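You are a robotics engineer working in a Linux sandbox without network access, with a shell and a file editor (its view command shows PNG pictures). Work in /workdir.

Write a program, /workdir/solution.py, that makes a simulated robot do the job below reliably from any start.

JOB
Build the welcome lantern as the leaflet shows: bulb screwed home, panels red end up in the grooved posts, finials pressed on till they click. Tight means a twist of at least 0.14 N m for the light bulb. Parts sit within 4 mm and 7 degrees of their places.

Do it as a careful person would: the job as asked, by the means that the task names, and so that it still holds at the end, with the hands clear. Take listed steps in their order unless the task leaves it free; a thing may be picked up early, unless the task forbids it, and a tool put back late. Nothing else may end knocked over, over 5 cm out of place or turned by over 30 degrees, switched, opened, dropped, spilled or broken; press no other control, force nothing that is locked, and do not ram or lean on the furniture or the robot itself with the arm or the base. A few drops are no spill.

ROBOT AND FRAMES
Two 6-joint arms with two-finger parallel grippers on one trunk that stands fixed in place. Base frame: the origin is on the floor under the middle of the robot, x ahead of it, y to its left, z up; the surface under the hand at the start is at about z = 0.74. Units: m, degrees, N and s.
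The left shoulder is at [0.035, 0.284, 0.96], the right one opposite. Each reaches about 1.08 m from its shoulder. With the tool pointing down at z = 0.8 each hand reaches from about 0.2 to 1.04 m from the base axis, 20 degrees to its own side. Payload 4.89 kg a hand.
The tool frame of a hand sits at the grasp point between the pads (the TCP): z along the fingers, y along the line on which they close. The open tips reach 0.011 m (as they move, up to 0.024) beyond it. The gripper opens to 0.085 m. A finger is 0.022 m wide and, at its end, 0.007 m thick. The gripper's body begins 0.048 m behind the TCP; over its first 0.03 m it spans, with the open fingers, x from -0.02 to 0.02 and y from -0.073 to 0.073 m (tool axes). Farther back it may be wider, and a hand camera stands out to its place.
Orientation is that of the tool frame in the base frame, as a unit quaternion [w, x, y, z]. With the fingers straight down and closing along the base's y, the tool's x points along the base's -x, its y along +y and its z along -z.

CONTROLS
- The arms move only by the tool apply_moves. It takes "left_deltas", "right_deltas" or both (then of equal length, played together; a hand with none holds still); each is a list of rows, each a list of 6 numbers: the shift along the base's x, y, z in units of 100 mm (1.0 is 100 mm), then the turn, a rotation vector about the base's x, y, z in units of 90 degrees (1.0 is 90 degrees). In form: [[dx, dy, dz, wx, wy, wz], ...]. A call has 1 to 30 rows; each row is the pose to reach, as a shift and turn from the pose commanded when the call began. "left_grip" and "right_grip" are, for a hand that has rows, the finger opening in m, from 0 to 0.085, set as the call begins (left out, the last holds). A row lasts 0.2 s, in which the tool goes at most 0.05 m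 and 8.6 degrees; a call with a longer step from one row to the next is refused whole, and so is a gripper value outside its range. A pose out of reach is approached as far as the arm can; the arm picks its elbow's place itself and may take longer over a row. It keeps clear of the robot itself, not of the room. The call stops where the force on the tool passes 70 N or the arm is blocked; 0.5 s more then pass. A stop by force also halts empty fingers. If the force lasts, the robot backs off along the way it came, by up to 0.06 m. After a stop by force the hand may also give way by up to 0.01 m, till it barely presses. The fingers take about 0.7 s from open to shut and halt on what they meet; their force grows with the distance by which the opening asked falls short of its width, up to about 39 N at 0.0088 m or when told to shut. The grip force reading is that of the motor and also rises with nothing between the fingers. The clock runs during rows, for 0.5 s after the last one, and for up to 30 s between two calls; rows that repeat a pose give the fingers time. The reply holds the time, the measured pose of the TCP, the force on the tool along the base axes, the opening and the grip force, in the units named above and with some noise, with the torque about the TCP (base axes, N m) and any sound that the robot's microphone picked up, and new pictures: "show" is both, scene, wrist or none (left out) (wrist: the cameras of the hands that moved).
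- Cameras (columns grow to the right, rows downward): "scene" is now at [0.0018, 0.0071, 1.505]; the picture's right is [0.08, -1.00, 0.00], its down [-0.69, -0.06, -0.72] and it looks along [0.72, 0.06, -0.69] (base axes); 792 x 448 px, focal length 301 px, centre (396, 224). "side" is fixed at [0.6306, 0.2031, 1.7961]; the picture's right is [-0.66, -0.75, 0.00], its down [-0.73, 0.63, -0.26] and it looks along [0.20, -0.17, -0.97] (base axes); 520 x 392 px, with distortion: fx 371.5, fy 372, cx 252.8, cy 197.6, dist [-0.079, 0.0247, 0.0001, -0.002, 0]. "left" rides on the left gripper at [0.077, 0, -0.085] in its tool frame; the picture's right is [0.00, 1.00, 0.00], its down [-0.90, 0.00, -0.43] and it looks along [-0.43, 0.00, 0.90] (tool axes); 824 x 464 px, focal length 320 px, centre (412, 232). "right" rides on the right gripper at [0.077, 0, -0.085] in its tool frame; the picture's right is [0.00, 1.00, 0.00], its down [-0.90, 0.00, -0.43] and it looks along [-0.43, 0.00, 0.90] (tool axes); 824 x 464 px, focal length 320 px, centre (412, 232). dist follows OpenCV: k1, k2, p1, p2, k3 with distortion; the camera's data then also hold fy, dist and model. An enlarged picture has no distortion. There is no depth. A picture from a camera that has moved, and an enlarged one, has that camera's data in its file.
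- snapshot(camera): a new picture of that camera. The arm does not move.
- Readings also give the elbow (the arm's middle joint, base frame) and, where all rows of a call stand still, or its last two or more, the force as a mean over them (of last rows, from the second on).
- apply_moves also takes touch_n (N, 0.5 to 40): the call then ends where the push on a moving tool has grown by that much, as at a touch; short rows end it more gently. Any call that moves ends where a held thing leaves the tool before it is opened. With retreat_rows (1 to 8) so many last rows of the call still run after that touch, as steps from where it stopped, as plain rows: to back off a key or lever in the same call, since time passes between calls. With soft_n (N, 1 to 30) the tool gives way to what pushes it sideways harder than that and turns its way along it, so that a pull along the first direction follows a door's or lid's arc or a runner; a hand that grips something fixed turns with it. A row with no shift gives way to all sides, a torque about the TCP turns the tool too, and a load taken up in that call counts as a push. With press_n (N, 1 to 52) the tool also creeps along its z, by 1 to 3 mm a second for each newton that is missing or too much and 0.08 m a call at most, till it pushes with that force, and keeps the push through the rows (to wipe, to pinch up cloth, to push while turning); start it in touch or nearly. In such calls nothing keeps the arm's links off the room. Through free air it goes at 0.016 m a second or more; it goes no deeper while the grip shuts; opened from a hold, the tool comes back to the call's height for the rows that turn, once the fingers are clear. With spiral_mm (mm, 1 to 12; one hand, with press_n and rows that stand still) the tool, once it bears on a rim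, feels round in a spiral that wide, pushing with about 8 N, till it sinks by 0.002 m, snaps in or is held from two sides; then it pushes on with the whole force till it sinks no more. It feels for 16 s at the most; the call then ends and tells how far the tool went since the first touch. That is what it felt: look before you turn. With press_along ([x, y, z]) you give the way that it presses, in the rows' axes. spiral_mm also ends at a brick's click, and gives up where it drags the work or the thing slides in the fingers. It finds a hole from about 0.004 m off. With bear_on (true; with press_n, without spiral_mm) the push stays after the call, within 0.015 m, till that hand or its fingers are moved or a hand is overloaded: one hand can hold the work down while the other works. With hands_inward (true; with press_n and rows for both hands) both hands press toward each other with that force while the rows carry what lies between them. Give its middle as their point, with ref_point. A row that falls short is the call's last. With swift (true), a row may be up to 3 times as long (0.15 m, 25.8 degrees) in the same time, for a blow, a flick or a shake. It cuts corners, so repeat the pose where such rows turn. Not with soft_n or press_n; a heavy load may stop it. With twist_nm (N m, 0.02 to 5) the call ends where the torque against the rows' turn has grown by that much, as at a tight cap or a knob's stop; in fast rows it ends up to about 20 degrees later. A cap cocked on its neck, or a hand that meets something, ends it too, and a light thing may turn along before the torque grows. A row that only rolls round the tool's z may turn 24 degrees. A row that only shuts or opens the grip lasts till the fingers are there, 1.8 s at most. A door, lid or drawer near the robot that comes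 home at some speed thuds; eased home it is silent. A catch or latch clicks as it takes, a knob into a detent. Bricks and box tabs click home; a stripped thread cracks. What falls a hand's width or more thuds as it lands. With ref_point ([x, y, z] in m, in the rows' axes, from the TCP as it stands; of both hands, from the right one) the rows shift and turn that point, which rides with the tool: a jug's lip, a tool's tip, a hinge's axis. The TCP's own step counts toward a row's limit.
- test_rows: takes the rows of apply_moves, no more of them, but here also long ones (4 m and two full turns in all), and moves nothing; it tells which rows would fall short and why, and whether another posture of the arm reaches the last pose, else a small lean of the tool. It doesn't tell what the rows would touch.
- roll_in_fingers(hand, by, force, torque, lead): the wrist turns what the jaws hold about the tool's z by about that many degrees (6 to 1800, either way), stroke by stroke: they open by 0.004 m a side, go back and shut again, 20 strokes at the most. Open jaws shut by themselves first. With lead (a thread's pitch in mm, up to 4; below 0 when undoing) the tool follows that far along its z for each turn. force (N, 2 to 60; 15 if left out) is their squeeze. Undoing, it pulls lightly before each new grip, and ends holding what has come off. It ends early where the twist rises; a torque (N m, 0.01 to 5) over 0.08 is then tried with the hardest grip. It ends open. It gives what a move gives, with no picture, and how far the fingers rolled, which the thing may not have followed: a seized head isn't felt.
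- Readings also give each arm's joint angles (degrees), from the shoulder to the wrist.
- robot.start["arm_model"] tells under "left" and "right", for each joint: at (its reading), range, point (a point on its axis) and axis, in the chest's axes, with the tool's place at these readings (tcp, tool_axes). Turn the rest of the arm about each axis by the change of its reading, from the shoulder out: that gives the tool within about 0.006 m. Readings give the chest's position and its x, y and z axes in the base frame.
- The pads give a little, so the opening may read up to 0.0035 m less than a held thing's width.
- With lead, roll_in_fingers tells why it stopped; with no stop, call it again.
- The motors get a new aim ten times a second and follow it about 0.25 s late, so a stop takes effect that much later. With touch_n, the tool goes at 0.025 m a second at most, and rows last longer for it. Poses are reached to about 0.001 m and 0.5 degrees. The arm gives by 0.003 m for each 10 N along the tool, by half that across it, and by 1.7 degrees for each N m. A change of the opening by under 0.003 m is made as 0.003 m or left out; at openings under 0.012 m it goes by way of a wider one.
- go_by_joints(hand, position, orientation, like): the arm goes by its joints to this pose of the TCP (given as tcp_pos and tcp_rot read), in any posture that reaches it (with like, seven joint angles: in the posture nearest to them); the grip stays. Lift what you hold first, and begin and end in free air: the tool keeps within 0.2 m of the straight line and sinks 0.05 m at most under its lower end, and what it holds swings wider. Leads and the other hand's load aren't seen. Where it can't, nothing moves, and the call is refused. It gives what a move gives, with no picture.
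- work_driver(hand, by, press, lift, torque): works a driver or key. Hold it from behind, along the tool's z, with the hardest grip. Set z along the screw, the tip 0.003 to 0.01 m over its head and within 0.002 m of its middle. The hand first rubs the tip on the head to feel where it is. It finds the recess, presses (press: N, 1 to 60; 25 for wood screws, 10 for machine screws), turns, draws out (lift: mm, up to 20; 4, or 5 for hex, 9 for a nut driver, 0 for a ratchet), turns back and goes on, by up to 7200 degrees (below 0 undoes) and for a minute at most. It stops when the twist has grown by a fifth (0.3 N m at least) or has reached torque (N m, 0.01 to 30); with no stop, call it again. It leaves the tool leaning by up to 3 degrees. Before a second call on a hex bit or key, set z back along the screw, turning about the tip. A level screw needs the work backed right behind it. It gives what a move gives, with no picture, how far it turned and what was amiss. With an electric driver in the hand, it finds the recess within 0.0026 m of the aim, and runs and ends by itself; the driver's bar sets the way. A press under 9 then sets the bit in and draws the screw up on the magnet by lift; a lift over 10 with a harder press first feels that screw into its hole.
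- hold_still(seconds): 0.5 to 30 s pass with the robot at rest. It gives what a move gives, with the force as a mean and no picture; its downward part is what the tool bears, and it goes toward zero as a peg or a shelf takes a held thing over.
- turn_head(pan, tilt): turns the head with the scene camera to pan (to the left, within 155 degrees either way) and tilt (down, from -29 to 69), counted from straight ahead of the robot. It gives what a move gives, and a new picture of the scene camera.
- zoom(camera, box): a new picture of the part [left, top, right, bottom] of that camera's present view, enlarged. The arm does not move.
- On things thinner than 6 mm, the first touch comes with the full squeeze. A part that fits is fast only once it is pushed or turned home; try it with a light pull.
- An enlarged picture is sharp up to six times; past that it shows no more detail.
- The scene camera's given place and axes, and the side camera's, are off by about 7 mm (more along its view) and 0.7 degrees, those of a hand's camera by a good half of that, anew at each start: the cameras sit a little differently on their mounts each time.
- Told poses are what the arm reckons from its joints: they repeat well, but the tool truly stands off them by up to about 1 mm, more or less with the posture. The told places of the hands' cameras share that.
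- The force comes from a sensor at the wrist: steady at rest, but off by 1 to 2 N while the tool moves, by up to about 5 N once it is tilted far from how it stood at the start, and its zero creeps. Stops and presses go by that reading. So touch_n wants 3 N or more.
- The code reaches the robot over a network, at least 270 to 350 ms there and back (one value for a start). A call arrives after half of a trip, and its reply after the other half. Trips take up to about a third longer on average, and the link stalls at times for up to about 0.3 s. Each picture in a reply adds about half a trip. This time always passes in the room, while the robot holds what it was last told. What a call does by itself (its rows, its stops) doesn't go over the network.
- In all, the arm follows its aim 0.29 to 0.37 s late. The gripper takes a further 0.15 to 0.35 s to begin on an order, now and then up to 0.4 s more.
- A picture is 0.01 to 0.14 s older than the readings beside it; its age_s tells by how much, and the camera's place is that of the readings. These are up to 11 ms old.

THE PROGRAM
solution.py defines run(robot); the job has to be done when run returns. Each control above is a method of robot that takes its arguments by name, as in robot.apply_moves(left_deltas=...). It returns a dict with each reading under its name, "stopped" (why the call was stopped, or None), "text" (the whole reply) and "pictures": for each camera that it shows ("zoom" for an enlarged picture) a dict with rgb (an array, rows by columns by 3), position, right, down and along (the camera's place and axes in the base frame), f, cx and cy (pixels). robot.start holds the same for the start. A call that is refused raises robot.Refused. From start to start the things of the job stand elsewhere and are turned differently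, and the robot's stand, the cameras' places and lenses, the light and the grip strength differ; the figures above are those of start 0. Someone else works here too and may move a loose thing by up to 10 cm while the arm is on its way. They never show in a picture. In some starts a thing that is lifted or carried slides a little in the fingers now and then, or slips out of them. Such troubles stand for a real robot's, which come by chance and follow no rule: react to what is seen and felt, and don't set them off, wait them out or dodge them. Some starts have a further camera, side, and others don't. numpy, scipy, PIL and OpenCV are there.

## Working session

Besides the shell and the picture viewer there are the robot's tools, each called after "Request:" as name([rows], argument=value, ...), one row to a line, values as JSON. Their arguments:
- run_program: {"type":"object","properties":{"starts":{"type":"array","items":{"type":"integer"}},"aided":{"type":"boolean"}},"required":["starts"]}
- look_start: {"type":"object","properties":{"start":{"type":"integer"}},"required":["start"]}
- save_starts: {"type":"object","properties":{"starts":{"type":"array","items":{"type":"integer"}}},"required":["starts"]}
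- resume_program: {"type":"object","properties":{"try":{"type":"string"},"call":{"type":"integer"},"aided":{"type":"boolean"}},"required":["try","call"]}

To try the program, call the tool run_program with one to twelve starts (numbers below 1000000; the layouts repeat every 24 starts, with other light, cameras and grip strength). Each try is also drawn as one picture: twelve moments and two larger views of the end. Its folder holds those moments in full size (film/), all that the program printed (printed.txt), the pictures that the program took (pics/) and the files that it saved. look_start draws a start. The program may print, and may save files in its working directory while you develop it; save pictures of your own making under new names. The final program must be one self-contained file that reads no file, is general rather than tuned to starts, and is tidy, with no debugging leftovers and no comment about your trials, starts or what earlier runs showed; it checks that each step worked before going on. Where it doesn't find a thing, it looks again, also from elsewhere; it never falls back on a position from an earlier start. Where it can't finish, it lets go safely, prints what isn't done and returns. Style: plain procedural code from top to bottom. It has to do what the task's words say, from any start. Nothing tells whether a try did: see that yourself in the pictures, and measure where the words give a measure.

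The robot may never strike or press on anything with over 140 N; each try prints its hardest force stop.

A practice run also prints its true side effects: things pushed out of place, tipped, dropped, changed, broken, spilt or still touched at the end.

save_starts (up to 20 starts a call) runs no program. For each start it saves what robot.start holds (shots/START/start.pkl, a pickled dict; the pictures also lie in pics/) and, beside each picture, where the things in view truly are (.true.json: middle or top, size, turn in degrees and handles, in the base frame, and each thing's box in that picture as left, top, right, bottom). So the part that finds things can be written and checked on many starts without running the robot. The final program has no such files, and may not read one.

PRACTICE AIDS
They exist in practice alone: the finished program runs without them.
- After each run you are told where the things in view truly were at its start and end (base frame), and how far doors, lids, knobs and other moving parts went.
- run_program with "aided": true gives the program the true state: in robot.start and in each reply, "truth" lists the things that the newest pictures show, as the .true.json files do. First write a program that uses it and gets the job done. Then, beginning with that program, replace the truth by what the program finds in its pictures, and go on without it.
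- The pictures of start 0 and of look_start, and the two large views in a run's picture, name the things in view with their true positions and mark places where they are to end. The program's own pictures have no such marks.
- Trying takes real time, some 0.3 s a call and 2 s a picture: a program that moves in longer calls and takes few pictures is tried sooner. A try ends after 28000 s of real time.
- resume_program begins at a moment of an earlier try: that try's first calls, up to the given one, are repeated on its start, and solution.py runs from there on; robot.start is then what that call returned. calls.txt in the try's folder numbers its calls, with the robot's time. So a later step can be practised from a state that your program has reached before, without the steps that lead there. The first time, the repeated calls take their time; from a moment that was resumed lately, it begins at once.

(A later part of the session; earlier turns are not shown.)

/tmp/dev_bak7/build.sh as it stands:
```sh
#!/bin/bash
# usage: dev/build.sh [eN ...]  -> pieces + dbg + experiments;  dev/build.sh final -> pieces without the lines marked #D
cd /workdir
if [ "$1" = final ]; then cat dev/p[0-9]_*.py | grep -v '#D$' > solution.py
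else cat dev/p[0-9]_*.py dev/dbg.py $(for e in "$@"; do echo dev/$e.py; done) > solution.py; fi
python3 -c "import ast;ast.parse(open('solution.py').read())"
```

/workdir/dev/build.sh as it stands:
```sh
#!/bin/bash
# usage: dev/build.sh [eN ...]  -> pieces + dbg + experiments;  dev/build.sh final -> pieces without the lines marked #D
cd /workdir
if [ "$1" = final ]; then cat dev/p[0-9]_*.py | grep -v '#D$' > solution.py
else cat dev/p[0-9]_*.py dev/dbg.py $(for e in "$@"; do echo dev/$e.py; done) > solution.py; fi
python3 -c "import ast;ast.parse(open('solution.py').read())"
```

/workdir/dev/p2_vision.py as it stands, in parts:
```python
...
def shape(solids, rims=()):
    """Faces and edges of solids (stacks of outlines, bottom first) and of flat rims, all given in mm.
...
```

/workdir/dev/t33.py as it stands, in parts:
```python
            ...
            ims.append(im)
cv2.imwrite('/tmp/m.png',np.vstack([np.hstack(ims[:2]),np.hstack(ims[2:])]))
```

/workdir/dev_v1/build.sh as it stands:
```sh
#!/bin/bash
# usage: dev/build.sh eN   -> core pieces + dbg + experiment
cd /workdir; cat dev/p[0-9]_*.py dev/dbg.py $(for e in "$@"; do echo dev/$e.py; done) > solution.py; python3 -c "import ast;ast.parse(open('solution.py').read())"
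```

Request:
run_program(starts=[108,109], aided=true)

```text
start 108: the program ran to its end; ended at 985 s after 359 calls; force stops 0; side effects: none; picture: runs/042_start108/film.png
truly, at the start (base frame, m): lantern base middle [0.789, -0.055, 0.768], turned -79.0 degrees; brass ring middle [0.983, -0.052, 0.747], turned -8.0 degrees; grooved post middle [0.891, 0.315, 0.828], turned -97.0 degrees; silk panel middle [0.872, -0.22, 0.809], turned 13.0 degrees; grooved post middle [0.885, 0.265, 0.828], turned -7.0 degrees; silk panel middle [0.883, -0.268, 0.809], turned 13.0 degrees; grooved post middle [0.879, 0.215, 0.828], turned -97.0 degrees; silk panel middle [0.894, -0.317, 0.809], turned 13.0 degrees; grooved post middle [0.873, 0.166, 0.828], turned 83.0 degrees; silk panel middle [0.904, -0.36, 0.809], turned 13.0 degrees; top frame middle [0.69, 0.288, 0.758], turned -107.0 degrees; light bulb middle [0.982, 0.207, 0.756], turned -107.0 degrees; brass finial middle [0.784, 0.065, 0.749], turned -80.0 degrees; brass finial middle [0.689, -0.235, 0.749], turned 166.0 degrees; brass finial middle [0.736, -0.269, 0.749], turned -105.0 degrees; brass finial middle [0.644, -0.226, 0.749], turned 76.0 degrees
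truly, at the end (base frame, m): lantern base middle [0.71, 0.0, 0.768], turned -86.0 degrees; brass ring middle [0.71, 0.0, 0.777], turned -11.0 degrees; grooved post middle [0.659, -0.059, 0.836], turned 3.0 degrees; silk panel middle [0.872, -0.22, 0.809], turned 13.0 degrees; grooved post middle [0.761, 0.058, 0.836], turned -175.0 degrees; silk panel middle [0.883, -0.268, 0.809], turned 13.0 degrees; grooved post middle [0.652, 0.051, 0.836], turned -87.0 degrees; silk panel middle [0.894, -0.317, 0.809], turned 13.0 degrees; grooved post middle [0.769, -0.051, 0.836], turned 95.0 degrees; silk panel middle [0.904, -0.36, 0.809], turned 13.0 degrees; top frame middle [0.69, 0.288, 0.758], turned -107.0 degrees; light bulb middle [0.71, 0.0, 0.815], turned 133.0 degrees; brass finial middle [0.751, 0.407, 0.749], turned -67.0 degrees; brass finial middle [0.689, -0.235, 0.749], turned 166.0 degrees; brass finial middle [0.736, -0.269, 0.749], turned -105.0 degrees; brass finial middle [0.644, -0.226, 0.749], turned 76.0 degrees
base: the base is not where it was seen
post 2: the post slid down to the fingertips
Not done: frame, panel 1, panel 2, panel 3, panel 4, finial 1, finial 2, finial 3, finial 4

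start 109: the program ran to its end; ended at 949 s after 336 calls; force stops 0; side effects: none; picture: runs/042_start109/film.png
truly, at the start (base frame, m): lantern base middle [0.881, 0.085, 0.768], turned -10.0 degrees; brass ring middle [0.689, -0.043, 0.747], turned -151.0 degrees; grooved post middle [0.952, 0.499, 0.828], turned -98.0 degrees; silk panel middle [0.911, -0.126, 0.809], turned 8.0 degrees; grooved post middle [0.945, 0.449, 0.828], turned -8.0 degrees; silk panel middle [0.918, -0.175, 0.809], turned 8.0 degrees; grooved post middle [0.938, 0.4, 0.828], turned -98.0 degrees; silk panel middle [0.926, -0.225, 0.809], turned 8.0 degrees; grooved post middle [0.931, 0.35, 0.828], turned 82.0 degrees; silk panel middle [0.932, -0.269, 0.809], turned 8.0 degrees; top frame middle [0.703, 0.332, 0.758], turned -78.0 degrees; light bulb middle [0.976, 0.26, 0.756], turned 60.0 degrees; brass finial middle [0.672, 0.142, 0.749], turned -116.0 degrees; brass finial middle [1.005, -0.014, 0.749], turned -122.0 degrees; brass finial middle [0.751, -0.215, 0.749], turned -10.0 degrees; brass finial middle [0.862, -0.37, 0.749], turned -99.0 degrees
truly, at the end (base frame, m): lantern base middle [0.71, -0.001, 0.768], turned -10.0 degrees; brass ring middle [0.709, -0.002, 0.777], turned -145.0 degrees; grooved post middle [0.754, -0.065, 0.836], turned 79.0 degrees; silk panel middle [0.911, -0.126, 0.809], turned 8.0 degrees; grooved post middle [0.665, 0.063, 0.836], turned -100.0 degrees; silk panel middle [0.918, -0.175, 0.809], turned 8.0 degrees; grooved post middle [0.774, 0.043, 0.836], turned 170.0 degrees; silk panel middle [0.926, -0.225, 0.809], turned 8.0 degrees; grooved post middle [0.646, -0.045, 0.836], turned -11.0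 degrees; silk panel middle [0.932, -0.269, 0.809], turned 8.0 degrees; top frame middle [0.703, 0.332, 0.758], turned -78.0 degrees; light bulb middle [0.71, -0.001, 0.815], turned -5.0 degrees; brass finial middle [0.672, 0.142, 0.749], turned -116.0 degrees; brass finial middle [1.005, -0.014, 0.749], turned -122.0 degrees; brass finial middle [0.751, -0.215, 0.749], turned -10.0 degrees; brass finial middle [0.862, -0.37, 0.749], turned -99.0 degrees
post 2: the post slid down to the fingertips
Not done: frame, panel 1, panel 2, panel 3, panel 4, finial 1, finial 2, finial 3, finial 4
```

```bash
cd /workdir && for s in 108 109; do grep -A22 "^PIN" runs/042_start$s/log.txt | grep -v "still\|finial\|cand" | cut -c1-170; done; grep -B8 -A14 "TROUBLE base" runs/042_start108/log.txt | cut -c1-170
```

```text
PIN 0.0072
SLIP post 2 at (0.853 0.165 0.956) yaw 83 lean 0>-4 after 1.3 s
TROUBLE post 2 the post slid down to the fingertips
   set down post 2 (0.700 0.510 0.885) yaw -157 lean 0>0 left -0.0021
STATE 241 721.8
===== search 721.8
===== post 2 764.1
 65 t 773 examine post 2 left (0.700 0.509 0.885) yaw -157 lean 0>0 share 0.82 err [ 0 -1  0] yaw -157 tilt 0
      grooves [[nan, nan, nan, nan], [1.26, 1.11, nan, nan]] 1.0 1.0
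 66 t 779 examine post 2 left (0.700 0.509 0.884) yaw -157 lean 0>23 share 0.83 err [ 0 -1 -1] yaw -157 tilt 0
      grooves [[nan, nan, nan, nan], [1.2, 1.08, nan, nan], [0.29, nan, nan, nan]] 1.87 1.0
 67 t 783 examine post 2 left (0.700 0.509 0.884) yaw -157 lean 0>23 share 0.82 err [ 0 -1 -1] yaw -157 tilt 0
   grip post 2 left (0.700 0.509 0.881) yaw 23 lean 0>23 [0.0006 0.0483]
   closed on post 2 0.02 39.8 [0.1 0.3 0.3] off [-0.0001  0.0001 -0.0007]
 71 t 810 held post 2 right (0.769 -0.053 0.928) yaw 93 lean 0>-173 share 0.83 err [ 0 -1  0] yaw 94 tilt 0
PIN 0.0071
SLIP post 2 at (0.931 0.500 0.956) yaw -98 lean 0>-147 after 1.4 s
TROUBLE post 2 the post slid down to the fingertips
   set down post 2 (0.790 0.170 0.885) yaw 176 lean 0>0 left 0.0009
STATE 228 687.4
===== search 687.4
===== post 2 731.6
 57 t 741 examine post 2 left (0.791 0.170 0.885) yaw 176 lean 0>0 share 0.79 err [0 1 0] yaw 176 tilt 0
      grooves [[nan, nan, nan, nan], [1.26, nan, nan, -0.06]] 1.0 1.0
 58 t 747 examine post 2 left (0.791 0.170 0.885) yaw 176 lean 0>0 share 0.82 err [0 1 0] yaw 176 tilt 0
      grooves [[nan, nan, nan, nan], [1.29, nan, nan, -0.06], [0.25, nan, nan, nan]] 1.56 1.0
 59 t 752 examine post 2 left (0.792 0.169 0.885) yaw 176 lean 0>0 share 0.80 err [1 0 0] yaw 176 tilt 0
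   grip post 2 left (0.792 0.169 0.881) yaw -4 lean 0>176 [0.0002 0.0297]
   closed on post 2 0.02 28.5 [ 0.2 -0.1  0.6] off [-0.0003  0.     -0.0001]
 63 t 778 held post 2 right (0.753 -0.064 0.927) yaw 80 lean 0>76 share 0.83 err [0 1 0] yaw 79 tilt 1
  8 t 169 examine finial 1 left (0.785 0.053 0.748) yaw 100 lean 84>100 share 0.88 err [-1  0  1] yaw -80 tilt 84
  9 t 174 examine finial 1 left (0.786 0.052 0.748) yaw 100 lean 84>100 share 0.89 err [ 0 -1  1] yaw -80 tilt 84
   grip finial 1 left (0.784 0.066 0.769) yaw -80 lean 8>-80 [0.0016 0.4281]
   closed on finial 1 0.0188 39.9 [ 0.  -0.4 -0.2] off [-0.0002  0.0003 -0.0001]
   set down finial 1 (0.762 0.410 0.748) yaw 179 lean 84>179 left -0.0002
 10 t 213 examine base right (0.788 -0.056 0.770) yaw 11 lean 0>0 share 0.95 err [-1 -1  0] yaw -79 tilt 0
 11 t 218 examine base right (0.788 -0.056 0.770) yaw 11 lean 0>0 share 0.79 err [-1 -1  0] yaw -79 tilt 0
 12 t 221 examine base right (0.788 -0.056 0.770) yaw 11 lean 0>0 share 0.03 err [ 39 -80   0] yaw -79 tilt 0
TROUBLE base the base is not where it was seen
STATE 72 232.9
===== search 232.9
  still there? frame (0.689 0.287 0.762) yaw -17 lean 0>0 0.89
  still there? panel rack (0.887 -0.291 0.740) yaw -167 lean 0>0 0.88
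  still there? post rack (0.878 0.214 0.740) yaw 173 lean 0>0 0.94
    cand base (0.748 0.023 0.770) yaw -169 lean 0>0 merit 0.87 share 0.88 0 err [-1 -1  0] yaw -79 tilt 0
  found base (0.748 0.023 0.770) yaw -169 lean 0>0 score 1.76 err [-1 -1  0] yaw -79 tilt 0
  found ring (0.983 -0.054 0.740) yaw 96 lean 0>0 merit 0.91 err [ 0 -2  0] yaw -8 tilt 0
  found finial 1 (0.741 0.409 0.748) yaw -4 lean 84>-4 merit 0.81 err [2 1 1] yaw -67 tilt 81
  found finial 2 (0.736 -0.259 0.748) yaw -106 lean 84>-106 merit 0.81 err [-3 -2  1] yaw -105 tilt 84
  found finial 3 (0.641 -0.229 0.740) yaw 175 lean 0>0 merit 0.80 err [-3 -3  3] yaw 76 tilt 84
  found finial 4 (0.678 -0.229 0.748) yaw -25 lean 84>-25 merit 0.77 err [0 1 1] yaw 166 tilt 84
  found bulb (0.979 0.210 0.760) yaw -75 lean 72>-75 merit 0.70 err [-7 17  0] yaw -107 tilt 72
===== base 275.4
```

```bash
cd /workdir; rm -rf /tmp/dev_bak8; cp -r dev /tmp/dev_bak8; dev/build.sh final && python3 dev/lint.py; wc solution.py; grep -nE "log\(|truth|pickle|open\(|#D|RESUME" solution.py | grep -v "np.log" | head; sed -n 1,50p solution.py
```

```text
unused top ['run']
Counter({'table': 5, 'clicked': 5, 'table top': 4, 'base was': 3, 'robot': 2, 'held width': 2, 'turn': 2, 'taken from': 2, 'text': 1})
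long []
nodoc []
  2246  14741 109553 solution.py
"""Builds the welcome lantern: ring, bulb, posts, panels, top frame, finials.

Poses are 4 x 4 matrices in the base frame; lengths are in metres, angles in degrees.
"""
import collections
import contextlib
import functools
import itertools

import cv2
import numpy as np
from scipy.optimize import least_squares
from scipy.spatial.distance import cdist
from scipy.spatial.transform import Rotation

TABLE = 0.74
X, Y, Z = np.eye(3)
SIDE = {"left": 1, "right": -1}
OTHER = {"left": "right", "right": "left"}

# Arm: upper arm, forearm, sideways offset of the wrist, wrist link, wrist to TCP.
UPPER_ARM, FOREARM, WRIST_OFFSET, WRIST_LINK, TOOL = 0.425, 0.392, 0.134, 0.1, 0.242
ARM_SPAN = 0.808
# The radius round the robot's middle that the arms keep out of.
TRUNK = 0.185

# What is known at the moment: the robot, its newest readings, the things and what the hands hold.
now = {}
things = {}
mounted = {}
held = {}
# What went before: (name, pose) where a part was not found, tool poses at which a grip failed,
# postures that the robot would not take, and the steps tried and done.
doubted = []
bad_grips = []
barred = []
tries = collections.Counter()
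done = set()


class Trouble(Exception):
    """A step did not work out."""


class InTheWay(Trouble):
    """The robot held an arm back from the other one."""


# ---------------------------------------------------------------- poses
```

Request:
run_program(starts=[180,181,182,183,184,185,186,187,188,189,190,191])

```text
start 180: the program ran to its end; ended at 1499 s after 603 calls; force stops 0; side effects: none; picture: runs/043_start180/film.png
truly, at the start (base frame, m): lantern base middle [0.789, -0.055, 0.768], turned -79.0 degrees; brass ring middle [0.983, -0.052, 0.747], turned -8.0 degrees; grooved post middle [0.891, 0.315, 0.828], turned -97.0 degrees; silk panel middle [0.872, -0.22, 0.809], turned 13.0 degrees; grooved post middle [0.885, 0.265, 0.828], turned -7.0 degrees; silk panel middle [0.883, -0.268, 0.809], turned 13.0 degrees; grooved post middle [0.879, 0.215, 0.828], turned -97.0 degrees; silk panel middle [0.894, -0.317, 0.809], turned 13.0 degrees; grooved post middle [0.873, 0.166, 0.828], turned 83.0 degrees; silk panel middle [0.904, -0.36, 0.809], turned 13.0 degrees; top frame middle [0.69, 0.288, 0.758], turned -107.0 degrees; light bulb middle [0.982, 0.207, 0.756], turned -107.0 degrees; brass finial middle [0.784, 0.065, 0.749], turned -80.0 degrees; brass finial middle [0.689, -0.235, 0.749], turned 166.0 degrees; brass finial middle [0.736, -0.269, 0.749], turned -105.0 degrees; brass finial middle [0.644, -0.226, 0.749], turned 76.0 degrees
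truly, at the end (base frame, m): lantern base middle [0.71, 0.0, 0.768], turned -80.0 degrees; brass ring middle [0.711, -0.001, 0.777], turned -21.0 degrees; grooved post middle [0.666, -0.064, 0.836], turned 10.0 degrees; silk panel middle [0.72, -0.054, 0.834], turned 10.0 degrees; grooved post middle [0.774, -0.045, 0.836], turned 100.0 degrees; silk panel middle [0.701, 0.054, 0.834], turned 10.0 degrees; grooved post middle [0.755, 0.063, 0.836], turned -170.0 degrees; silk panel middle [0.656, -0.009, 0.834], turned 100.0 degrees; grooved post middle [0.647, 0.045, 0.836], turned -81.0 degrees; silk panel middle [0.764, 0.01, 0.834], turned 100.0 degrees; top frame middle [0.71, 0.0, 0.904], turned -80.0 degrees; light bulb middle [0.71, 0.0, 0.815], turned 143.0 degrees; brass finial middle [0.647, 0.045, 0.921], turned -5.0 degrees; brass finial middle [0.755, 0.063, 0.921], turned -154.0 degrees; brass finial middle [0.774, -0.045, 0.921], turned -143.0 degrees; brass finial middle [0.666, -0.064, 0.921], turned -124.0 degrees
The lantern is built.

start 181: the program ran to its end; ended at 1718 s after 667 calls; force stops 0; side effects: none; picture: runs/043_start181/film.png
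truly, at the start (base frame, m): lantern base middle [0.881, 0.086, 0.768], turned -10.0 degrees; brass ring middle [0.689, -0.043, 0.747], turned -151.0 degrees; grooved post middle [0.951, 0.499, 0.828], turned -98.0 degrees; silk panel middle [0.911, -0.125, 0.809], turned 8.0 degrees; grooved post middle [0.945, 0.45, 0.828], turned -8.0 degrees; silk panel middle [0.919, -0.175, 0.809], turned 8.0 degrees; grooved post middle [0.938, 0.4, 0.828], turned -98.0 degrees; silk panel middle [0.926, -0.224, 0.809], turned 8.0 degrees; grooved post middle [0.931, 0.351, 0.828], turned 82.0 degrees; silk panel middle [0.932, -0.268, 0.809], turned 8.0 degrees; top frame middle [0.703, 0.332, 0.758], turned -78.0 degrees; light bulb middle [0.975, 0.26, 0.756], turned 60.0 degrees; brass finial middle [0.672, 0.142, 0.749], turned -116.0 degrees; brass finial middle [1.005, -0.013, 0.749], turned -122.0 degrees; brass finial middle [0.751, -0.214, 0.749], turned -10.0 degrees; brass finial middle [0.862, -0.37, 0.749], turned -99.0 degrees
truly, at the end (base frame, m): lantern base middle [0.71, 0.0, 0.768], turned -11.0 degrees; brass ring middle [0.711, 0.0, 0.777], turned -118.0 degrees; grooved post middle [0.666, 0.065, 0.836], turned -101.0 degrees; silk panel middle [0.7, -0.054, 0.834], turned -11.0 degrees; grooved post middle [0.754, -0.064, 0.836], turned 79.0 degrees; silk panel middle [0.656, 0.011, 0.834], turned 79.0 degrees; grooved post middle [0.775, 0.044, 0.836], turned 169.0 degrees; silk panel middle [0.764, -0.01, 0.834], turned 79.0 degrees; grooved post middle [0.646, -0.044, 0.836], turned -10.0 degrees; silk panel middle [0.721, 0.054, 0.834], turned -11.0 degrees; top frame middle [0.71, 0.0, 0.904], turned -101.0 degrees; light bulb middle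 [0.71, 0.0, 0.815], turned -33.0 degrees; brass finial middle [0.666, 0.065, 0.921], turned 123.0 degrees; brass finial middle [0.646, -0.044, 0.921], turned 3.0 degrees; brass finial middle [0.775, 0.044, 0.921], turned -158.0 degrees; brass finial middle [0.754, -0.064, 0.921], turned -149.0 degrees
base: the base is not where it was seen
The lantern is built.

start 182: the program ran to its end; ended at 1545 s after 615 calls; force stops 0; side effects: none; picture: runs/043_start182/film.png
truly, at the start (base frame, m): lantern base middle [0.857, 0.028, 0.768], turned 90.0 degrees; brass ring middle [0.67, -0.131, 0.747], turned 97.0 degrees; grooved post middle [0.971, 0.378, 0.828], turned -100.0 degrees; silk panel middle [0.889, -0.198, 0.809], turned 25.0 degrees; grooved post middle [0.963, 0.329, 0.828], turned -10.0 degrees; silk panel middle [0.91, -0.243, 0.809], turned 25.0 degrees; grooved post middle [0.954, 0.28, 0.828], turned -100.0 degrees; silk panel middle [0.931, -0.289, 0.809], turned 25.0 degrees; grooved post middle [0.946, 0.231, 0.828], turned 80.0 degrees; silk panel middle [0.949, -0.329, 0.809], turned 25.0 degrees; top frame middle [0.729, 0.309, 0.758], turned -90.0 degrees; light bulb middle [0.652, 0.11, 0.756], turned -165.0 degrees; brass finial middle [0.832, -0.088, 0.749], turned -107.0 degrees; brass finial middle [0.788, -0.165, 0.749], turned 47.0 degrees; brass finial middle [0.736, -0.175, 0.752], turned -109.0 degrees; brass finial middle [0.624, -0.317, 0.749], turned -103.0 degrees
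truly, at the end (base frame, m): lantern base middle [0.709, 0.0, 0.768], turned 96.0 degrees; brass ring middle [0.709, 0.001, 0.777], turned 69.0 degrees; grooved post middle [0.648, 0.049, 0.836], turned -83.0 degrees; silk panel middle [0.714, -0.055, 0.834], turned 6.0 degrees; grooved post middle [0.758, 0.061, 0.836], turned -174.0 degrees; silk panel middle [0.702, 0.056, 0.834], turned 6.0 degrees; grooved post middle [0.77, -0.049, 0.836], turned 97.0 degrees; silk panel middle [0.655, -0.006, 0.834], turned 96.0 degrees; grooved post middle [0.66, -0.061, 0.836], turned 5.0 degrees; silk panel middle [0.763, 0.006, 0.834], turned 96.0 degrees; top frame middle [0.71, 0.0, 0.904], turned -84.0 degrees; light bulb middle [0.709, 0.0, 0.815], turned -162.0 degrees; brass finial middle [0.66, -0.061, 0.921], turned 4.0 degrees; brass finial middle [0.648, 0.049, 0.921], turned -159.0 degrees; brass finial middle [0.77, -0.049, 0.921], turned -109.0 degrees; brass finial middle [0.758, 0.061, 0.921], turned -160.0 degrees
The lantern is built.

start 183: the program ran to its end; ended at 1765 s after 682 calls; force stops 0; side effects: none; picture: runs/043_start183/film.png
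truly, at the start (base frame, m): lantern base middle [0.805, 0.129, 0.768], turned -172.0 degrees; brass ring middle [0.652, 0.229, 0.747], turned 24.0 degrees; grooved post middle [0.866, 0.536, 0.828], turned -72.0 degrees; silk panel middle [0.814, -0.138, 0.809], turned 0.0 degrees; grooved post middle [0.881, 0.488, 0.828], turned 18.0 degrees; silk panel middle [0.814, -0.188, 0.809], turned 0.0 degrees; grooved post middle [0.897, 0.441, 0.828], turned -72.0 degrees; silk panel middle [0.814, -0.238, 0.809], turned 0.0 degrees; grooved post middle [0.912, 0.393, 0.828], turned 108.0 degrees; silk panel middle [0.814, -0.282, 0.809], turned 0.0 degrees; top frame middle [0.714, 0.392, 0.758], turned -82.0 degrees; light bulb middle [0.979, 0.24, 0.756], turned -81.0 degrees; brass finial middle [0.686, 0.159, 0.749], turned 69.0 degrees; brass finial middle [0.961, -0.033, 0.749], turned -116.0 degrees; brass finial middle [0.839, -0.052, 0.749], turned -91.0 degrees; brass finial middle [1.015, -0.138, 0.749], turned -79.0 degrees
truly, at the end (base frame, m): lantern base middle [0.701, 0.0, 0.768], turned -173.0 degrees; brass ring middle [0.7, 0.0, 0.777], turned 37.0 degrees; grooved post middle [0.652, -0.061, 0.836], turned 7.0 degrees; silk panel middle [0.707, -0.054, 0.834], turned 7.0 degrees; grooved post middle [0.748, 0.061, 0.836], turned -174.0 degrees; silk panel middle [0.694, 0.054, 0.834], turned 7.0 degrees; grooved post middle [0.64, 0.048, 0.836], turned -83.0 degrees; silk panel middle [0.754, 0.006, 0.834], turned 97.0 degrees; grooved post middle [0.762, -0.049, 0.836], turned 97.0 degrees; silk panel middle [0.646, -0.006, 0.834], turned 97.0 degrees; top frame middle [0.701, 0.0, 0.904], turned -83.0 degrees; light bulb middle [0.701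, 0.0, 0.815], turned -93.0 degrees; brass finial middle [0.748, 0.061, 0.921], turned -171.0 degrees; brass finial middle [0.652, -0.061, 0.921], turned 1.0 degrees; brass finial middle [0.64, 0.048, 0.921], turned 143.0 degrees; brass finial middle [0.762, -0.049, 0.921], turned -147.0 degrees
base: the base is not where it was seen
The lantern is built.

start 184: the program ran to its end; ended at 1794 s after 720 calls; force stops 0; side effects: none; picture: runs/043_start184/film.png
truly, at the start (base frame, m): lantern base middle [0.782, 0.05, 0.768], turned -115.0 degrees; brass ring middle [0.697, -0.107, 0.747], turned 103.0 degrees; grooved post middle [0.936, 0.435, 0.828], turned -84.0 degrees; silk panel middle [0.926, -0.154, 0.809], turned -25.0 degrees; grooved post middle [0.941, 0.385, 0.828], turned 6.0 degrees; silk panel middle [0.905, -0.2, 0.809], turned -25.0 degrees; grooved post middle [0.947, 0.335, 0.828], turned -84.0 degrees; silk panel middle [0.885, -0.245, 0.809], turned -25.0 degrees; grooved post middle [0.952, 0.286, 0.828], turned 96.0 degrees; silk panel middle [0.866, -0.286, 0.809], turned -25.0 degrees; top frame middle [0.799, 0.282, 0.758], turned -94.0 degrees; light bulb middle [0.947, 0.031, 0.756], turned 113.0 degrees; brass finial middle [0.599, 0.102, 0.749], turned -146.0 degrees; brass finial middle [0.631, -0.014, 0.749], turned -2.0 degrees; brass finial middle [0.621, -0.247, 0.752], turned -107.0 degrees; brass finial middle [0.685, -0.219, 0.749], turned 9.0 degrees
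truly, at the end (base frame, m): lantern base middle [0.711, -0.001, 0.768], turned -121.0 degrees; brass ring middle [0.711, 0.0, 0.777], turned 38.0 degrees; grooved post middle [0.635, -0.019, 0.836], turned -31.0 degrees; silk panel middle [0.664, 0.029, 0.834], turned 58.0 degrees; grooved post middle [0.729, -0.076, 0.836], turned 59.0 degrees; silk panel middle [0.74, 0.046, 0.834], turned -31.0 degrees; grooved post middle [0.786, 0.018, 0.836], turned 149.0 degrees; silk panel middle [0.682, -0.047, 0.834], turned -31.0 degrees; grooved post middle [0.693, 0.075, 0.836], turned -122.0 degrees; silk panel middle [0.757, -0.028, 0.834], turned 59.0 degrees; top frame middle [0.711, 0.0, 0.904], turned -121.0 degrees; light bulb middle [0.711, -0.001, 0.815], turned 165.0 degrees; brass finial middle [0.786, 0.018, 0.921], turned 99.0 degrees; brass finial middle [0.693, 0.075, 0.921], turned -31.0 degrees; brass finial middle [0.729, -0.076, 0.921], turned -88.0 degrees; brass finial middle [0.635, -0.019, 0.921], turned -43.0 degrees
ring: the ring slipped out of the fingers
finial 4: the finial slipped out of the fingers
The lantern is built.

start 185: the program ran to its end; ended at 1503 s after 608 calls; force stops 0; side effects: none; picture: runs/043_start185/film.png
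truly, at the start (base frame, m): lantern base middle [0.822, 0.046, 0.768], turned 86.0 degrees; brass ring middle [0.654, -0.076, 0.747], turned -93.0 degrees; grooved post middle [0.874, 0.377, 0.828], turned -85.0 degrees; silk panel middle [0.926, -0.155, 0.809], turned -4.0 degrees; grooved post middle [0.878, 0.327, 0.828], turned 5.0 degrees; silk panel middle [0.923, -0.205, 0.809], turned -4.0 degrees; grooved post middle [0.882, 0.278, 0.828], turned -85.0 degrees; silk panel middle [0.92, -0.255, 0.809], turned -4.0 degrees; grooved post middle [0.886, 0.228, 0.828], turned 95.0 degrees; silk panel middle [0.917, -0.299, 0.809], turned -4.0 degrees; top frame middle [0.689, 0.281, 0.758], turned -111.0 degrees; light bulb middle [0.985, 0.118, 0.756], turned -86.0 degrees; brass finial middle [0.699, -0.011, 0.749], turned -43.0 degrees; brass finial middle [0.932, -0.064, 0.749], turned 33.0 degrees; brass finial middle [0.783, -0.214, 0.749], turned 13.0 degrees; brass finial middle [0.813, -0.315, 0.749], turned -154.0 degrees
truly, at the end (base frame, m): lantern base middle [0.706, -0.002, 0.768], turned 84.0 degrees; brass ring middle [0.707, -0.002, 0.777], turned -65.0 degrees; grooved post middle [0.755, -0.062, 0.836], turned 85.0 degrees; silk panel middle [0.7, -0.056, 0.834], turned -6.0 degrees; grooved post middle [0.657, 0.058, 0.836], turned -96.0 degrees; silk panel middle [0.712, 0.052, 0.834], turned -6.0 degrees; grooved post middle [0.646, -0.051, 0.836], turned -6.0 degrees; silk panel middle [0.651, 0.003, 0.834], turned 84.0 degrees; grooved post middle [0.766, 0.047, 0.836], turned 174.0 degrees; silk panel middle [0.76, -0.008, 0.834], turned 84.0 degrees; top frame middle [0.705, -0.003, 0.904], turned -96.0 degrees; light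 bulb middle [0.706, -0.002, 0.815], turned 163.0 degrees; brass finial middle [0.755, -0.062, 0.921], turned -33.0 degrees; brass finial middle [0.646, -0.051, 0.921], turned -141.0 degrees; brass finial middle [0.657, 0.058, 0.921], turned -37.0 degrees; brass finial middle [0.766, 0.047, 0.921], turned -64.0 degrees
The lantern is built.

start 186: the program ran to its end; ended at 1664 s after 652 calls; force stops 0; side effects: none; picture: runs/043_start186/film.png
truly, at the start (base frame, m): lantern base middle [0.791, 0.049, 0.768], turned -87.0 degrees; brass ring middle [0.642, 0.198, 0.747], turned -83.0 degrees; grooved post middle [0.952, 0.477, 0.828], turned -115.0 degrees; silk panel middle [0.884, -0.094, 0.809], turned 3.0 degrees; grooved post middle [0.931, 0.432, 0.828], turned -25.0 degrees; silk panel middle [0.886, -0.144, 0.809], turned 3.0 degrees; grooved post middle [0.91, 0.386, 0.828], turned -115.0 degrees; silk panel middle [0.889, -0.194, 0.809], turned 3.0 degrees; grooved post middle [0.889, 0.341, 0.828], turned 65.0 degrees; silk panel middle [0.891, -0.238, 0.809], turned 3.0 degrees; top frame middle [0.722, 0.344, 0.758], turned -87.0 degrees; light bulb middle [0.94, 0.125, 0.756], turned -117.0 degrees; brass finial middle [0.734, -0.12, 0.749], turned -65.0 degrees; brass finial middle [0.647, -0.011, 0.749], turned -68.0 degrees; brass finial middle [0.682, -0.195, 0.752], turned -104.0 degrees; brass finial middle [0.647, -0.303, 0.749], turned -80.0 degrees
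truly, at the end (base frame, m): lantern base middle [0.711, 0.0, 0.768], turned -92.0 degrees; brass ring middle [0.711, 0.0, 0.777], turned -104.0 degrees; grooved post middle [0.764, -0.057, 0.836], turned 89.0 degrees; silk panel middle [0.712, 0.054, 0.834], turned -2.0 degrees; grooved post middle [0.768, 0.052, 0.836], turned 178.0 degrees; silk panel middle [0.709, -0.056, 0.834], turned -2.0 degrees; grooved post middle [0.658, 0.057, 0.836], turned -93.0 degrees; silk panel middle [0.655, 0.001, 0.834], turned 88.0 degrees; grooved post middle [0.654, -0.053, 0.836], turned -2.0 degrees; silk panel middle [0.765, -0.002, 0.834], turned 88.0 degrees; top frame middle [0.712, -0.001, 0.904], turned -92.0 degrees; light bulb middle [0.711, 0.0, 0.815], turned -149.0 degrees; brass finial middle [0.654, -0.053, 0.921], turned 1.0 degrees; brass finial middle [0.658, 0.057, 0.921], turned 121.0 degrees; brass finial middle [0.764, -0.057, 0.921], turned -101.0 degrees; brass finial middle [0.768, 0.052, 0.921], turned -167.0 degrees
The lantern is built.

start 187: the program ran to its end; ended at 1791 s after 698 calls; force stops 0; side effects: none; picture: runs/043_start187/film.png
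truly, at the start (base frame, m): lantern base middle [0.875, 0.047, 0.768], turned -95.0 degrees; brass ring middle [0.729, 0.108, 0.747], turned 138.0 degrees; grooved post middle [0.91, 0.5, 0.828], turned -98.0 degrees; silk panel middle [0.798, -0.095, 0.809], turned 9.0 degrees; grooved post middle [0.903, 0.451, 0.828], turned -8.0 degrees; silk panel middle [0.806, -0.145, 0.809], turned 9.0 degrees; grooved post middle [0.896, 0.401, 0.828], turned -98.0 degrees; silk panel middle [0.814, -0.194, 0.809], turned 9.0 degrees; grooved post middle [0.89, 0.352, 0.828], turned 82.0 degrees; silk panel middle [0.82, -0.238, 0.809], turned 9.0 degrees; top frame middle [0.725, 0.417, 0.758], turned -64.0 degrees; light bulb middle [0.915, 0.219, 0.756], turned 119.0 degrees; brass finial middle [0.699, -0.127, 0.749], turned 15.0 degrees; brass finial middle [0.717, -0.008, 0.749], turned -24.0 degrees; brass finial middle [0.619, -0.134, 0.752], turned -65.0 degrees; brass finial middle [0.744, -0.316, 0.749], turned 131.0 degrees
truly, at the end (base frame, m): lantern base middle [0.71, 0.041, 0.768], turned -98.0 degrees; brass ring middle [0.71, 0.038, 0.777], turned 128.0 degrees; grooved post middle [0.756, -0.021, 0.836], turned 82.0 degrees; silk panel middle [0.702, -0.013, 0.834], turned -8.0 degrees; grooved post middle [0.772, 0.087, 0.836], turned 172.0 degrees; silk panel middle [0.654, 0.048, 0.834], turned 82.0 degrees; grooved post middle [0.663, 0.103, 0.836], turned -99.0 degrees; silk panel middle [0.764, 0.033, 0.834], turned 82.0 degrees; grooved post middle [0.647, -0.006, 0.836], turned -8.0 degrees; silk panel middle [0.717, 0.095, 0.834], turned -8.0 degrees; top frame middle [0.709, 0.041, 0.904], turned -98.0 degrees; light bulb middle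 [0.71, 0.041, 0.815], turned 174.0 degrees; brass finial middle [0.647, -0.006, 0.921], turned -26.0 degrees; brass finial middle [0.663, 0.103, 0.921], turned 143.0 degrees; brass finial middle [0.772, 0.087, 0.921], turned -41.0 degrees; brass finial middle [0.756, -0.021, 0.921], turned -154.0 degrees
base: the ring slipped out of the fingers
The lantern is built.

start 188: the program ran to its end; ended at 1651 s after 635 calls; force stops 0; side effects: none; picture: runs/043_start188/film.png
truly, at the start (base frame, m): lantern base middle [0.838, 0.049, 0.768], turned 174.0 degrees; brass ring middle [0.683, -0.268, 0.747], turned -63.0 degrees; grooved post middle [0.956, 0.448, 0.828], turned -116.0 degrees; silk panel middle [0.912, -0.128, 0.809], turned 6.0 degrees; grooved post middle [0.934, 0.403, 0.828], turned -26.0 degrees; silk panel middle [0.918, -0.178, 0.809], turned 6.0 degrees; grooved post middle [0.912, 0.358, 0.828], turned -116.0 degrees; silk panel middle [0.923, -0.227, 0.809], turned 6.0 degrees; grooved post middle [0.89, 0.313, 0.828], turned 64.0 degrees; silk panel middle [0.928, -0.272, 0.809], turned 6.0 degrees; top frame middle [0.678, 0.317, 0.758], turned -86.0 degrees; light bulb middle [0.701, 0.179, 0.756], turned 83.0 degrees; brass finial middle [0.653, 0.086, 0.749], turned 127.0 degrees; brass finial middle [0.712, -0.082, 0.749], turned 40.0 degrees; brass finial middle [0.669, -0.2, 0.749], turned -28.0 degrees; brass finial middle [0.688, -0.369, 0.749], turned 114.0 degrees
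truly, at the end (base frame, m): lantern base middle [0.71, -0.001, 0.768], turned 172.0 degrees; brass ring middle [0.71, -0.002, 0.777], turned -22.0 degrees; grooved post middle [0.757, -0.063, 0.836], turned 82.0 degrees; silk panel middle [0.703, -0.057, 0.834], turned -8.0 degrees; grooved post middle [0.772, 0.045, 0.836], turned 172.0 degrees; silk panel middle [0.656, 0.007, 0.834], turned 82.0 degrees; grooved post middle [0.664, 0.061, 0.836], turned -98.0 degrees; silk panel middle [0.766, -0.009, 0.834], turned 82.0 degrees; grooved post middle [0.648, -0.048, 0.836], turned -9.0 degrees; silk panel middle [0.718, 0.052, 0.834], turned -8.0 degrees; top frame middle [0.71, -0.001, 0.904], turned -98.0 degrees; light bulb middle [0.71, -0.001, 0.815], turned 175.0 degrees; brass finial middle [0.648, -0.048, 0.921], turned -163.0 degrees; brass finial middle [0.664, 0.061, 0.921], turned 41.0 degrees; brass finial middle [0.772, 0.045, 0.921], turned -161.0 degrees; brass finial middle [0.757, -0.063, 0.921], turned -157.0 degrees
The lantern is built.

start 189: the program ran to its end; ended at 1583 s after 615 calls; force stops 0; side effects: none; picture: runs/043_start189/film.png
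truly, at the start (base frame, m): lantern base middle [0.858, 0.078, 0.768], turned 174.0 degrees; brass ring middle [0.716, 0.032, 0.747], turned -93.0 degrees; grooved post middle [0.959, 0.408, 0.828], turned -103.0 degrees; silk panel middle [0.915, -0.144, 0.809], turned 10.0 degrees; grooved post middle [0.947, 0.359, 0.828], turned -13.0 degrees; silk panel middle [0.923, -0.193, 0.809], turned 10.0 degrees; grooved post middle [0.936, 0.311, 0.828], turned -103.0 degrees; silk panel middle [0.932, -0.243, 0.809], turned 10.0 degrees; grooved post middle [0.925, 0.262, 0.828], turned 77.0 degrees; silk panel middle [0.939, -0.286, 0.809], turned 10.0 degrees; top frame middle [0.706, 0.301, 0.758], turned -96.0 degrees; light bulb middle [0.73, 0.161, 0.756], turned 69.0 degrees; brass finial middle [0.815, -0.089, 0.749], turned 33.0 degrees; brass finial middle [0.652, 0.0, 0.749], turned 7.0 degrees; brass finial middle [0.703, -0.161, 0.749], turned 83.0 degrees; brass finial middle [0.767, -0.336, 0.749], turned -3.0 degrees
truly, at the end (base frame, m): lantern base middle [0.71, 0.0, 0.768], turned 172.0 degrees; brass ring middle [0.711, 0.0, 0.777], turned -144.0 degrees; grooved post middle [0.649, -0.047, 0.836], turned -8.0 degrees; silk panel middle [0.703, -0.054, 0.834], turned -8.0 degrees; grooved post middle [0.664, 0.062, 0.836], turned -98.0 degrees; silk panel middle [0.718, 0.054, 0.834], turned -8.0 degrees; grooved post middle [0.773, 0.046, 0.836], turned 172.0 degrees; silk panel middle [0.656, 0.006, 0.834], turned 82.0 degrees; grooved post middle [0.757, -0.062, 0.836], turned 82.0 degrees; silk panel middle [0.765, -0.008, 0.834], turned 82.0 degrees; top frame middle [0.71, 0.0, 0.904], turned -98.0 degrees; light bulb middle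 [0.71, 0.0, 0.815], turned 154.0 degrees; brass finial middle [0.649, -0.047, 0.921], turned 7.0 degrees; brass finial middle [0.773, 0.046, 0.921], turned 36.0 degrees; brass finial middle [0.664, 0.062, 0.921], turned 127.0 degrees; brass finial middle [0.757, -0.062, 0.921], turned -53.0 degrees
The lantern is built.

start 190: the program ran to its end; ended at 1606 s after 631 calls; force stops 0; side effects: none; picture: runs/043_start190/film.png
truly, at the start (base frame, m): lantern base middle [0.776, 0.069, 0.768], turned 106.0 degrees; brass ring middle [0.727, -0.107, 0.747], turned 4.0 degrees; grooved post middle [0.938, 0.417, 0.828], turned -91.0 degrees; silk panel middle [0.865, -0.193, 0.809], turned 24.0 degrees; grooved post middle [0.936, 0.367, 0.828], turned -1.0 degrees; silk panel middle [0.886, -0.239, 0.809], turned 24.0 degrees; grooved post middle [0.935, 0.317, 0.828], turned -91.0 degrees; silk panel middle [0.906, -0.285, 0.809], turned 24.0 degrees; grooved post middle [0.934, 0.267, 0.828], turned 89.0 degrees; silk panel middle [0.924, -0.326, 0.809], turned 24.0 degrees; top frame middle [0.736, 0.331, 0.758], turned -77.0 degrees; light bulb middle [0.947, 0.101, 0.756], turned -35.0 degrees; brass finial middle [0.648, -0.154, 0.749], turned 61.0 degrees; brass finial middle [0.81, -0.054, 0.749], turned -6.0 degrees; brass finial middle [0.681, -0.261, 0.752], turned -107.0 degrees; brass finial middle [0.623, -0.383, 0.749], turned -179.0 degrees
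truly, at the end (base frame, m): lantern base middle [0.709, 0.001, 0.768], turned 95.0 degrees; brass ring middle [0.71, 0.0, 0.777], turned 17.0 degrees; grooved post middle [0.66, -0.059, 0.836], turned 5.0 degrees; silk panel middle [0.715, -0.055, 0.834], turned 5.0 degrees; grooved post middle [0.65, 0.051, 0.836], turned -85.0 degrees; silk panel middle [0.705, 0.055, 0.834], turned 5.0 degrees; grooved post middle [0.759, 0.06, 0.836], turned -176.0 degrees; silk panel middle [0.655, -0.005, 0.834], turned 95.0 degrees; grooved post middle [0.769, -0.049, 0.836], turned 96.0 degrees; silk panel middle [0.764, 0.006, 0.834], turned 95.0 degrees; top frame middle [0.71, 0.001, 0.904], turned -85.0 degrees; light bulb middle [0.709, 0.001, 0.815], turned -125.0 degrees; brass finial middle [0.66, -0.059, 0.921], turned -144.0 degrees; brass finial middle [0.65, 0.051, 0.921], turned 136.0 degrees; brass finial middle [0.769, -0.049, 0.921], turned -84.0 degrees; brass finial middle [0.759, 0.06, 0.921], turned -152.0 degrees
The lantern is built.

start 191: the program ran to its end; ended at 1729 s after 695 calls; force stops 0; side effects: none; picture: runs/043_start191/film.png
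truly, at the start (base frame, m): lantern base middle [0.762, -0.002, 0.768], turned -49.0 degrees; brass ring middle [0.666, -0.202, 0.747], turned -12.0 degrees; grooved post middle [0.97, 0.371, 0.828], turned -104.0 degrees; silk panel middle [0.916, -0.274, 0.809], turned 4.0 degrees; grooved post middle [0.958, 0.322, 0.828], turned -14.0 degrees; silk panel middle [0.919, -0.323, 0.809], turned 4.0 degrees; grooved post middle [0.947, 0.274, 0.828], turned -104.0 degrees; silk panel middle [0.923, -0.373, 0.809], turned 4.0 degrees; grooved post middle [0.935, 0.225, 0.828], turned 76.0 degrees; silk panel middle [0.926, -0.418, 0.809], turned 4.0 degrees; top frame middle [0.677, 0.246, 0.758], turned -98.0 degrees; light bulb middle [0.987, 0.143, 0.756], turned 134.0 degrees; brass finial middle [0.872, -0.189, 0.749], turned 164.0 degrees; brass finial middle [0.738, -0.153, 0.749], turned -74.0 degrees; brass finial middle [0.638, -0.271, 0.752], turned -61.0 degrees; brass finial middle [0.708, -0.463, 0.749], turned 2.0 degrees
truly, at the end (base frame, m): lantern base middle [0.708, 0.001, 0.768], turned -54.0 degrees; brass ring middle [0.709, 0.001, 0.777], turned -40.0 degrees; grooved post middle [0.632, 0.013, 0.836], turned -54.0 degrees; silk panel middle [0.741, -0.043, 0.834], turned 36.0 degrees; grooved post middle [0.785, -0.011, 0.836], turned 126.0 degrees; silk panel middle [0.676, 0.046, 0.834], turned 36.0 degrees; grooved post middle [0.72, 0.078, 0.836], turned -146.0 degrees; silk panel middle [0.664, -0.032, 0.834], turned -54.0 degrees; grooved post middle [0.696, -0.076, 0.836], turned 37.0 degrees; silk panel middle [0.753, 0.032, 0.834], turned -54.0 degrees; top frame middle [0.709, 0.002, 0.904], turned -144.0 degrees; light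 bulb middle [0.708, 0.001, 0.815], turned 151.0 degrees; brass finial middle [0.696, -0.076, 0.921], turned -129.0 degrees; brass finial middle [0.631, 0.014, 0.921], turned 155.0 degrees; brass finial middle [0.72, 0.078, 0.921], turned -38.0 degrees; brass finial middle [0.785, -0.011, 0.921], turned -158.0 degrees
post 2: the fingers did not close on the post
The lantern is built.
```

```bash
cd /workdir; cp solution.py /tmp/solution_043.py; ls runs/043_start191 runs/043_start191/film
```

```text
runs/043_start191:
calls.txt
film
film.png
pics
printed.txt
solution.py

runs/043_start191/film:
00_0s.png
01_41s.png
02_103s.png
03_171s.png
04_244s.png
05_355s.png
06_604s.png
07_847s.png
08_1047s.png
09_1225s.png
10_1518s.png
11_1729s.png
```

View /workdir/runs/043_start191/film.png

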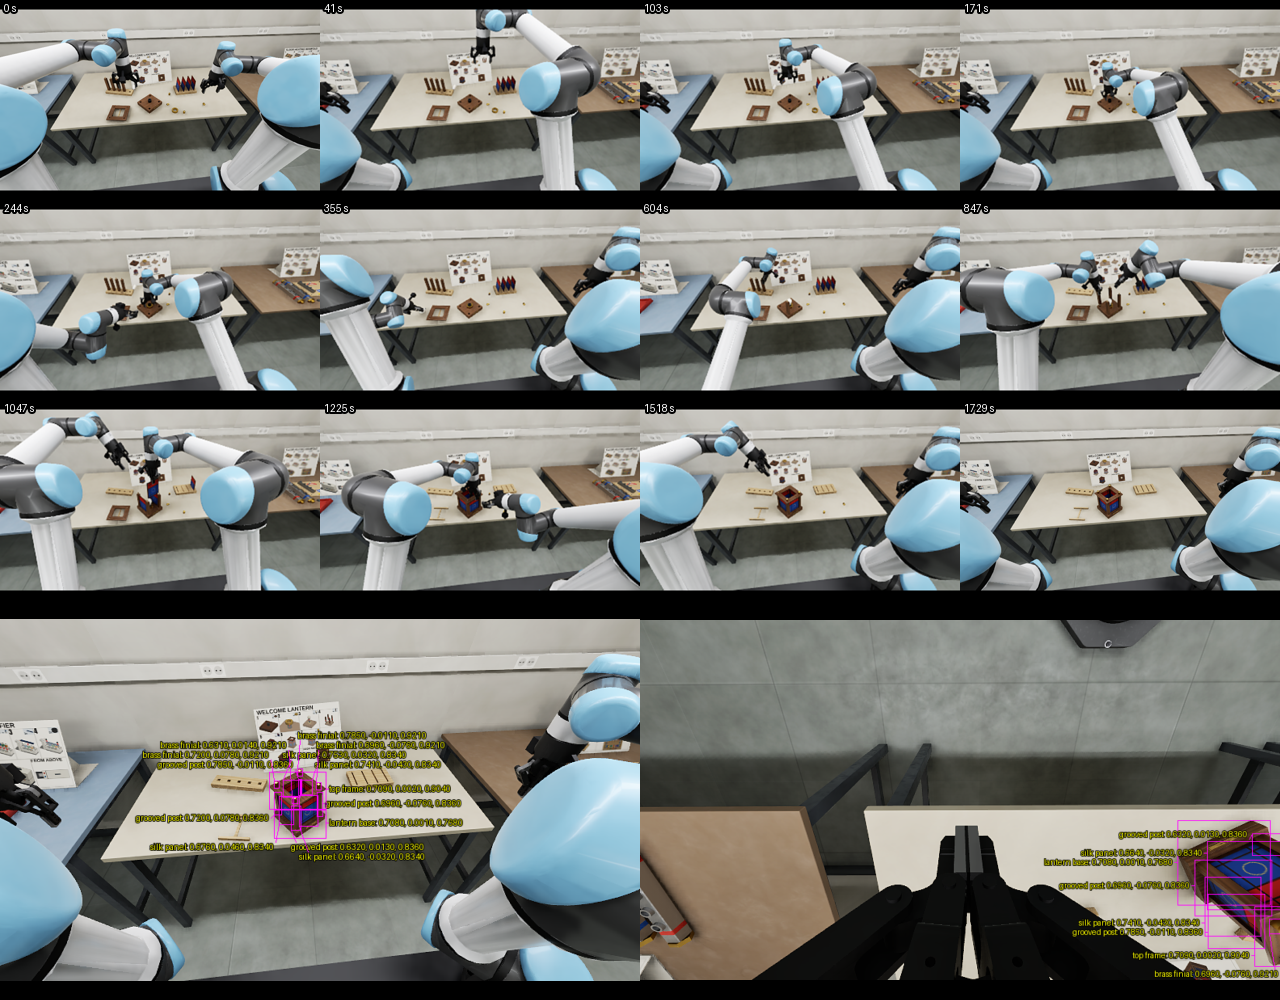

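```bash
cd /workdir && cat > dev/ends.py <<'E'
import cv2, numpy as np, glob, sys
ims=[]
for d in sorted(glob.glob('/workdir/runs/%s_start*'%sys.argv[1])):
    im=cv2.imread(sorted(glob.glob(d+'/film/*.png'))[-1]); h,w=im.shape[:2]
    b,g,r=im.astype(int).transpose(2,0,1)
    m=((b>g+35)&(b>r+35)&(g<80)).astype(np.float32); m[:int(.4*h)]=0; m[:,:int(.3*w)]=0; m[:,int(.7*w):]=0
    y,x=np.unravel_index(cv2.GaussianBlur(m,(0,0),12).argmax(),m.shape); s=h//8
    c=cv2.resize(im[y-s-s//4:y+s-s//4,x-s:x+s],(260,260),interpolation=cv2.INTER_CUBIC)
    cv2.putText(c,d.split('start')[-1],(4,18),0,.6,(0,0,0),2); ims.append(c)
cv2.imwrite('/tmp/m.png',np.vstack([np.hstack(ims[:6]),np.hstack(ims[6:])]))
E
python3 dev/ends.py 043; sed -n 56,118p dev/p7_job.py | grep -v '#D$'
```

```text
def farthest(point):
    return max(np.linalg.norm((point - shoulder(hand))[:2]) for hand in SIDE)


def bulb_height(hand):
    """How far the middle of the globe is above the base."""
    T = things["bulb"]
    view = look_from_elsewhere(hand, "bulb", T, [], SLANTED)
    seat = mounted.pop("bulb")
    place_base(things["base"])
    B, _ = fit_base(dict(view, around={}), 0.003)
    T, _ = best_fit("bulb", [B @ shift(z=0.062)], [dict(view, around={"base": B})], UPRIGHT,
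                    (0.0003, 0.0003, 0.005, 0, 0, 0), (Z, 0 * Z), 0.008)
    mounted["bulb"] = seat
    place_base(things["base"])
    return T[2, 3] - B[2, 3]


def tighten_bulb():
    """Screws the bulb in till it is tight, and looks whether it has gone down all the way."""
    hand, G = tool_over(things["bulb"][:3, 3], "bulb", 0.06, 0.004)
    travel(hand, shift(z=0.045) @ G, 0.06)
    straight(hand, shift(z=0.02) @ G)
    settle(hand, shift(z=0.02) @ G)
    stopped = straight(hand, G, 0.004, touch_n=6)
    for _ in range(5):
        stopped = stopped or call("roll_in_fingers", hand=hand, by=600, force=15, torque=0.22, lead=2.8)["stopped"]
    straight(hand, shift(z=0.05) @ tool(hand), grip=0.06)
    find_base_again(hand)
    height = bulb_height(hand)
    mounted["bulb"] = (0, shift(z=height))
    place_base(things["base"])
    if "hold nothing" in (stopped or ""):
        del mounted["bulb"], things["bulb"]
        place_base(things["base"])
    if "torque asked for" not in (stopped or "") or height > 0.0635:
        raise Trouble("the bulb is not screwed home")


def press_finial(name):
    """Presses a finial with the shut fingertips, harder and harder, till it clicks."""
    hand, G = tool_over(things[name][:3, 3] + 0.025 * Z, name, 0, fingertip(0), (0, 7, 14, 21))
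    travel(hand, shift(z=0.03) @ G, 0)
    set_grip(hand, 0)
    now["clicked"] = False
    high = lower(hand, G)
    for push in (12, 20, 28, 36, 44, 52, 52):
        if now["clicked"] or not -0.003 < high < 0.007:
            break
        play(hand, [tool(hand)] * 4, press_n=push, press_along=[0, 0, -1])
    home = now["clicked"] or -0.003 < high < 0.007 and tool(hand)[2, 3] - G[2, 3] < 0.0008
    straight(hand, shift(z=0.03) @ G, 0.006)
    if not home:
        del mounted[name], things[name]
        place_base(things["base"])
        raise Trouble("a finial did not click")
```

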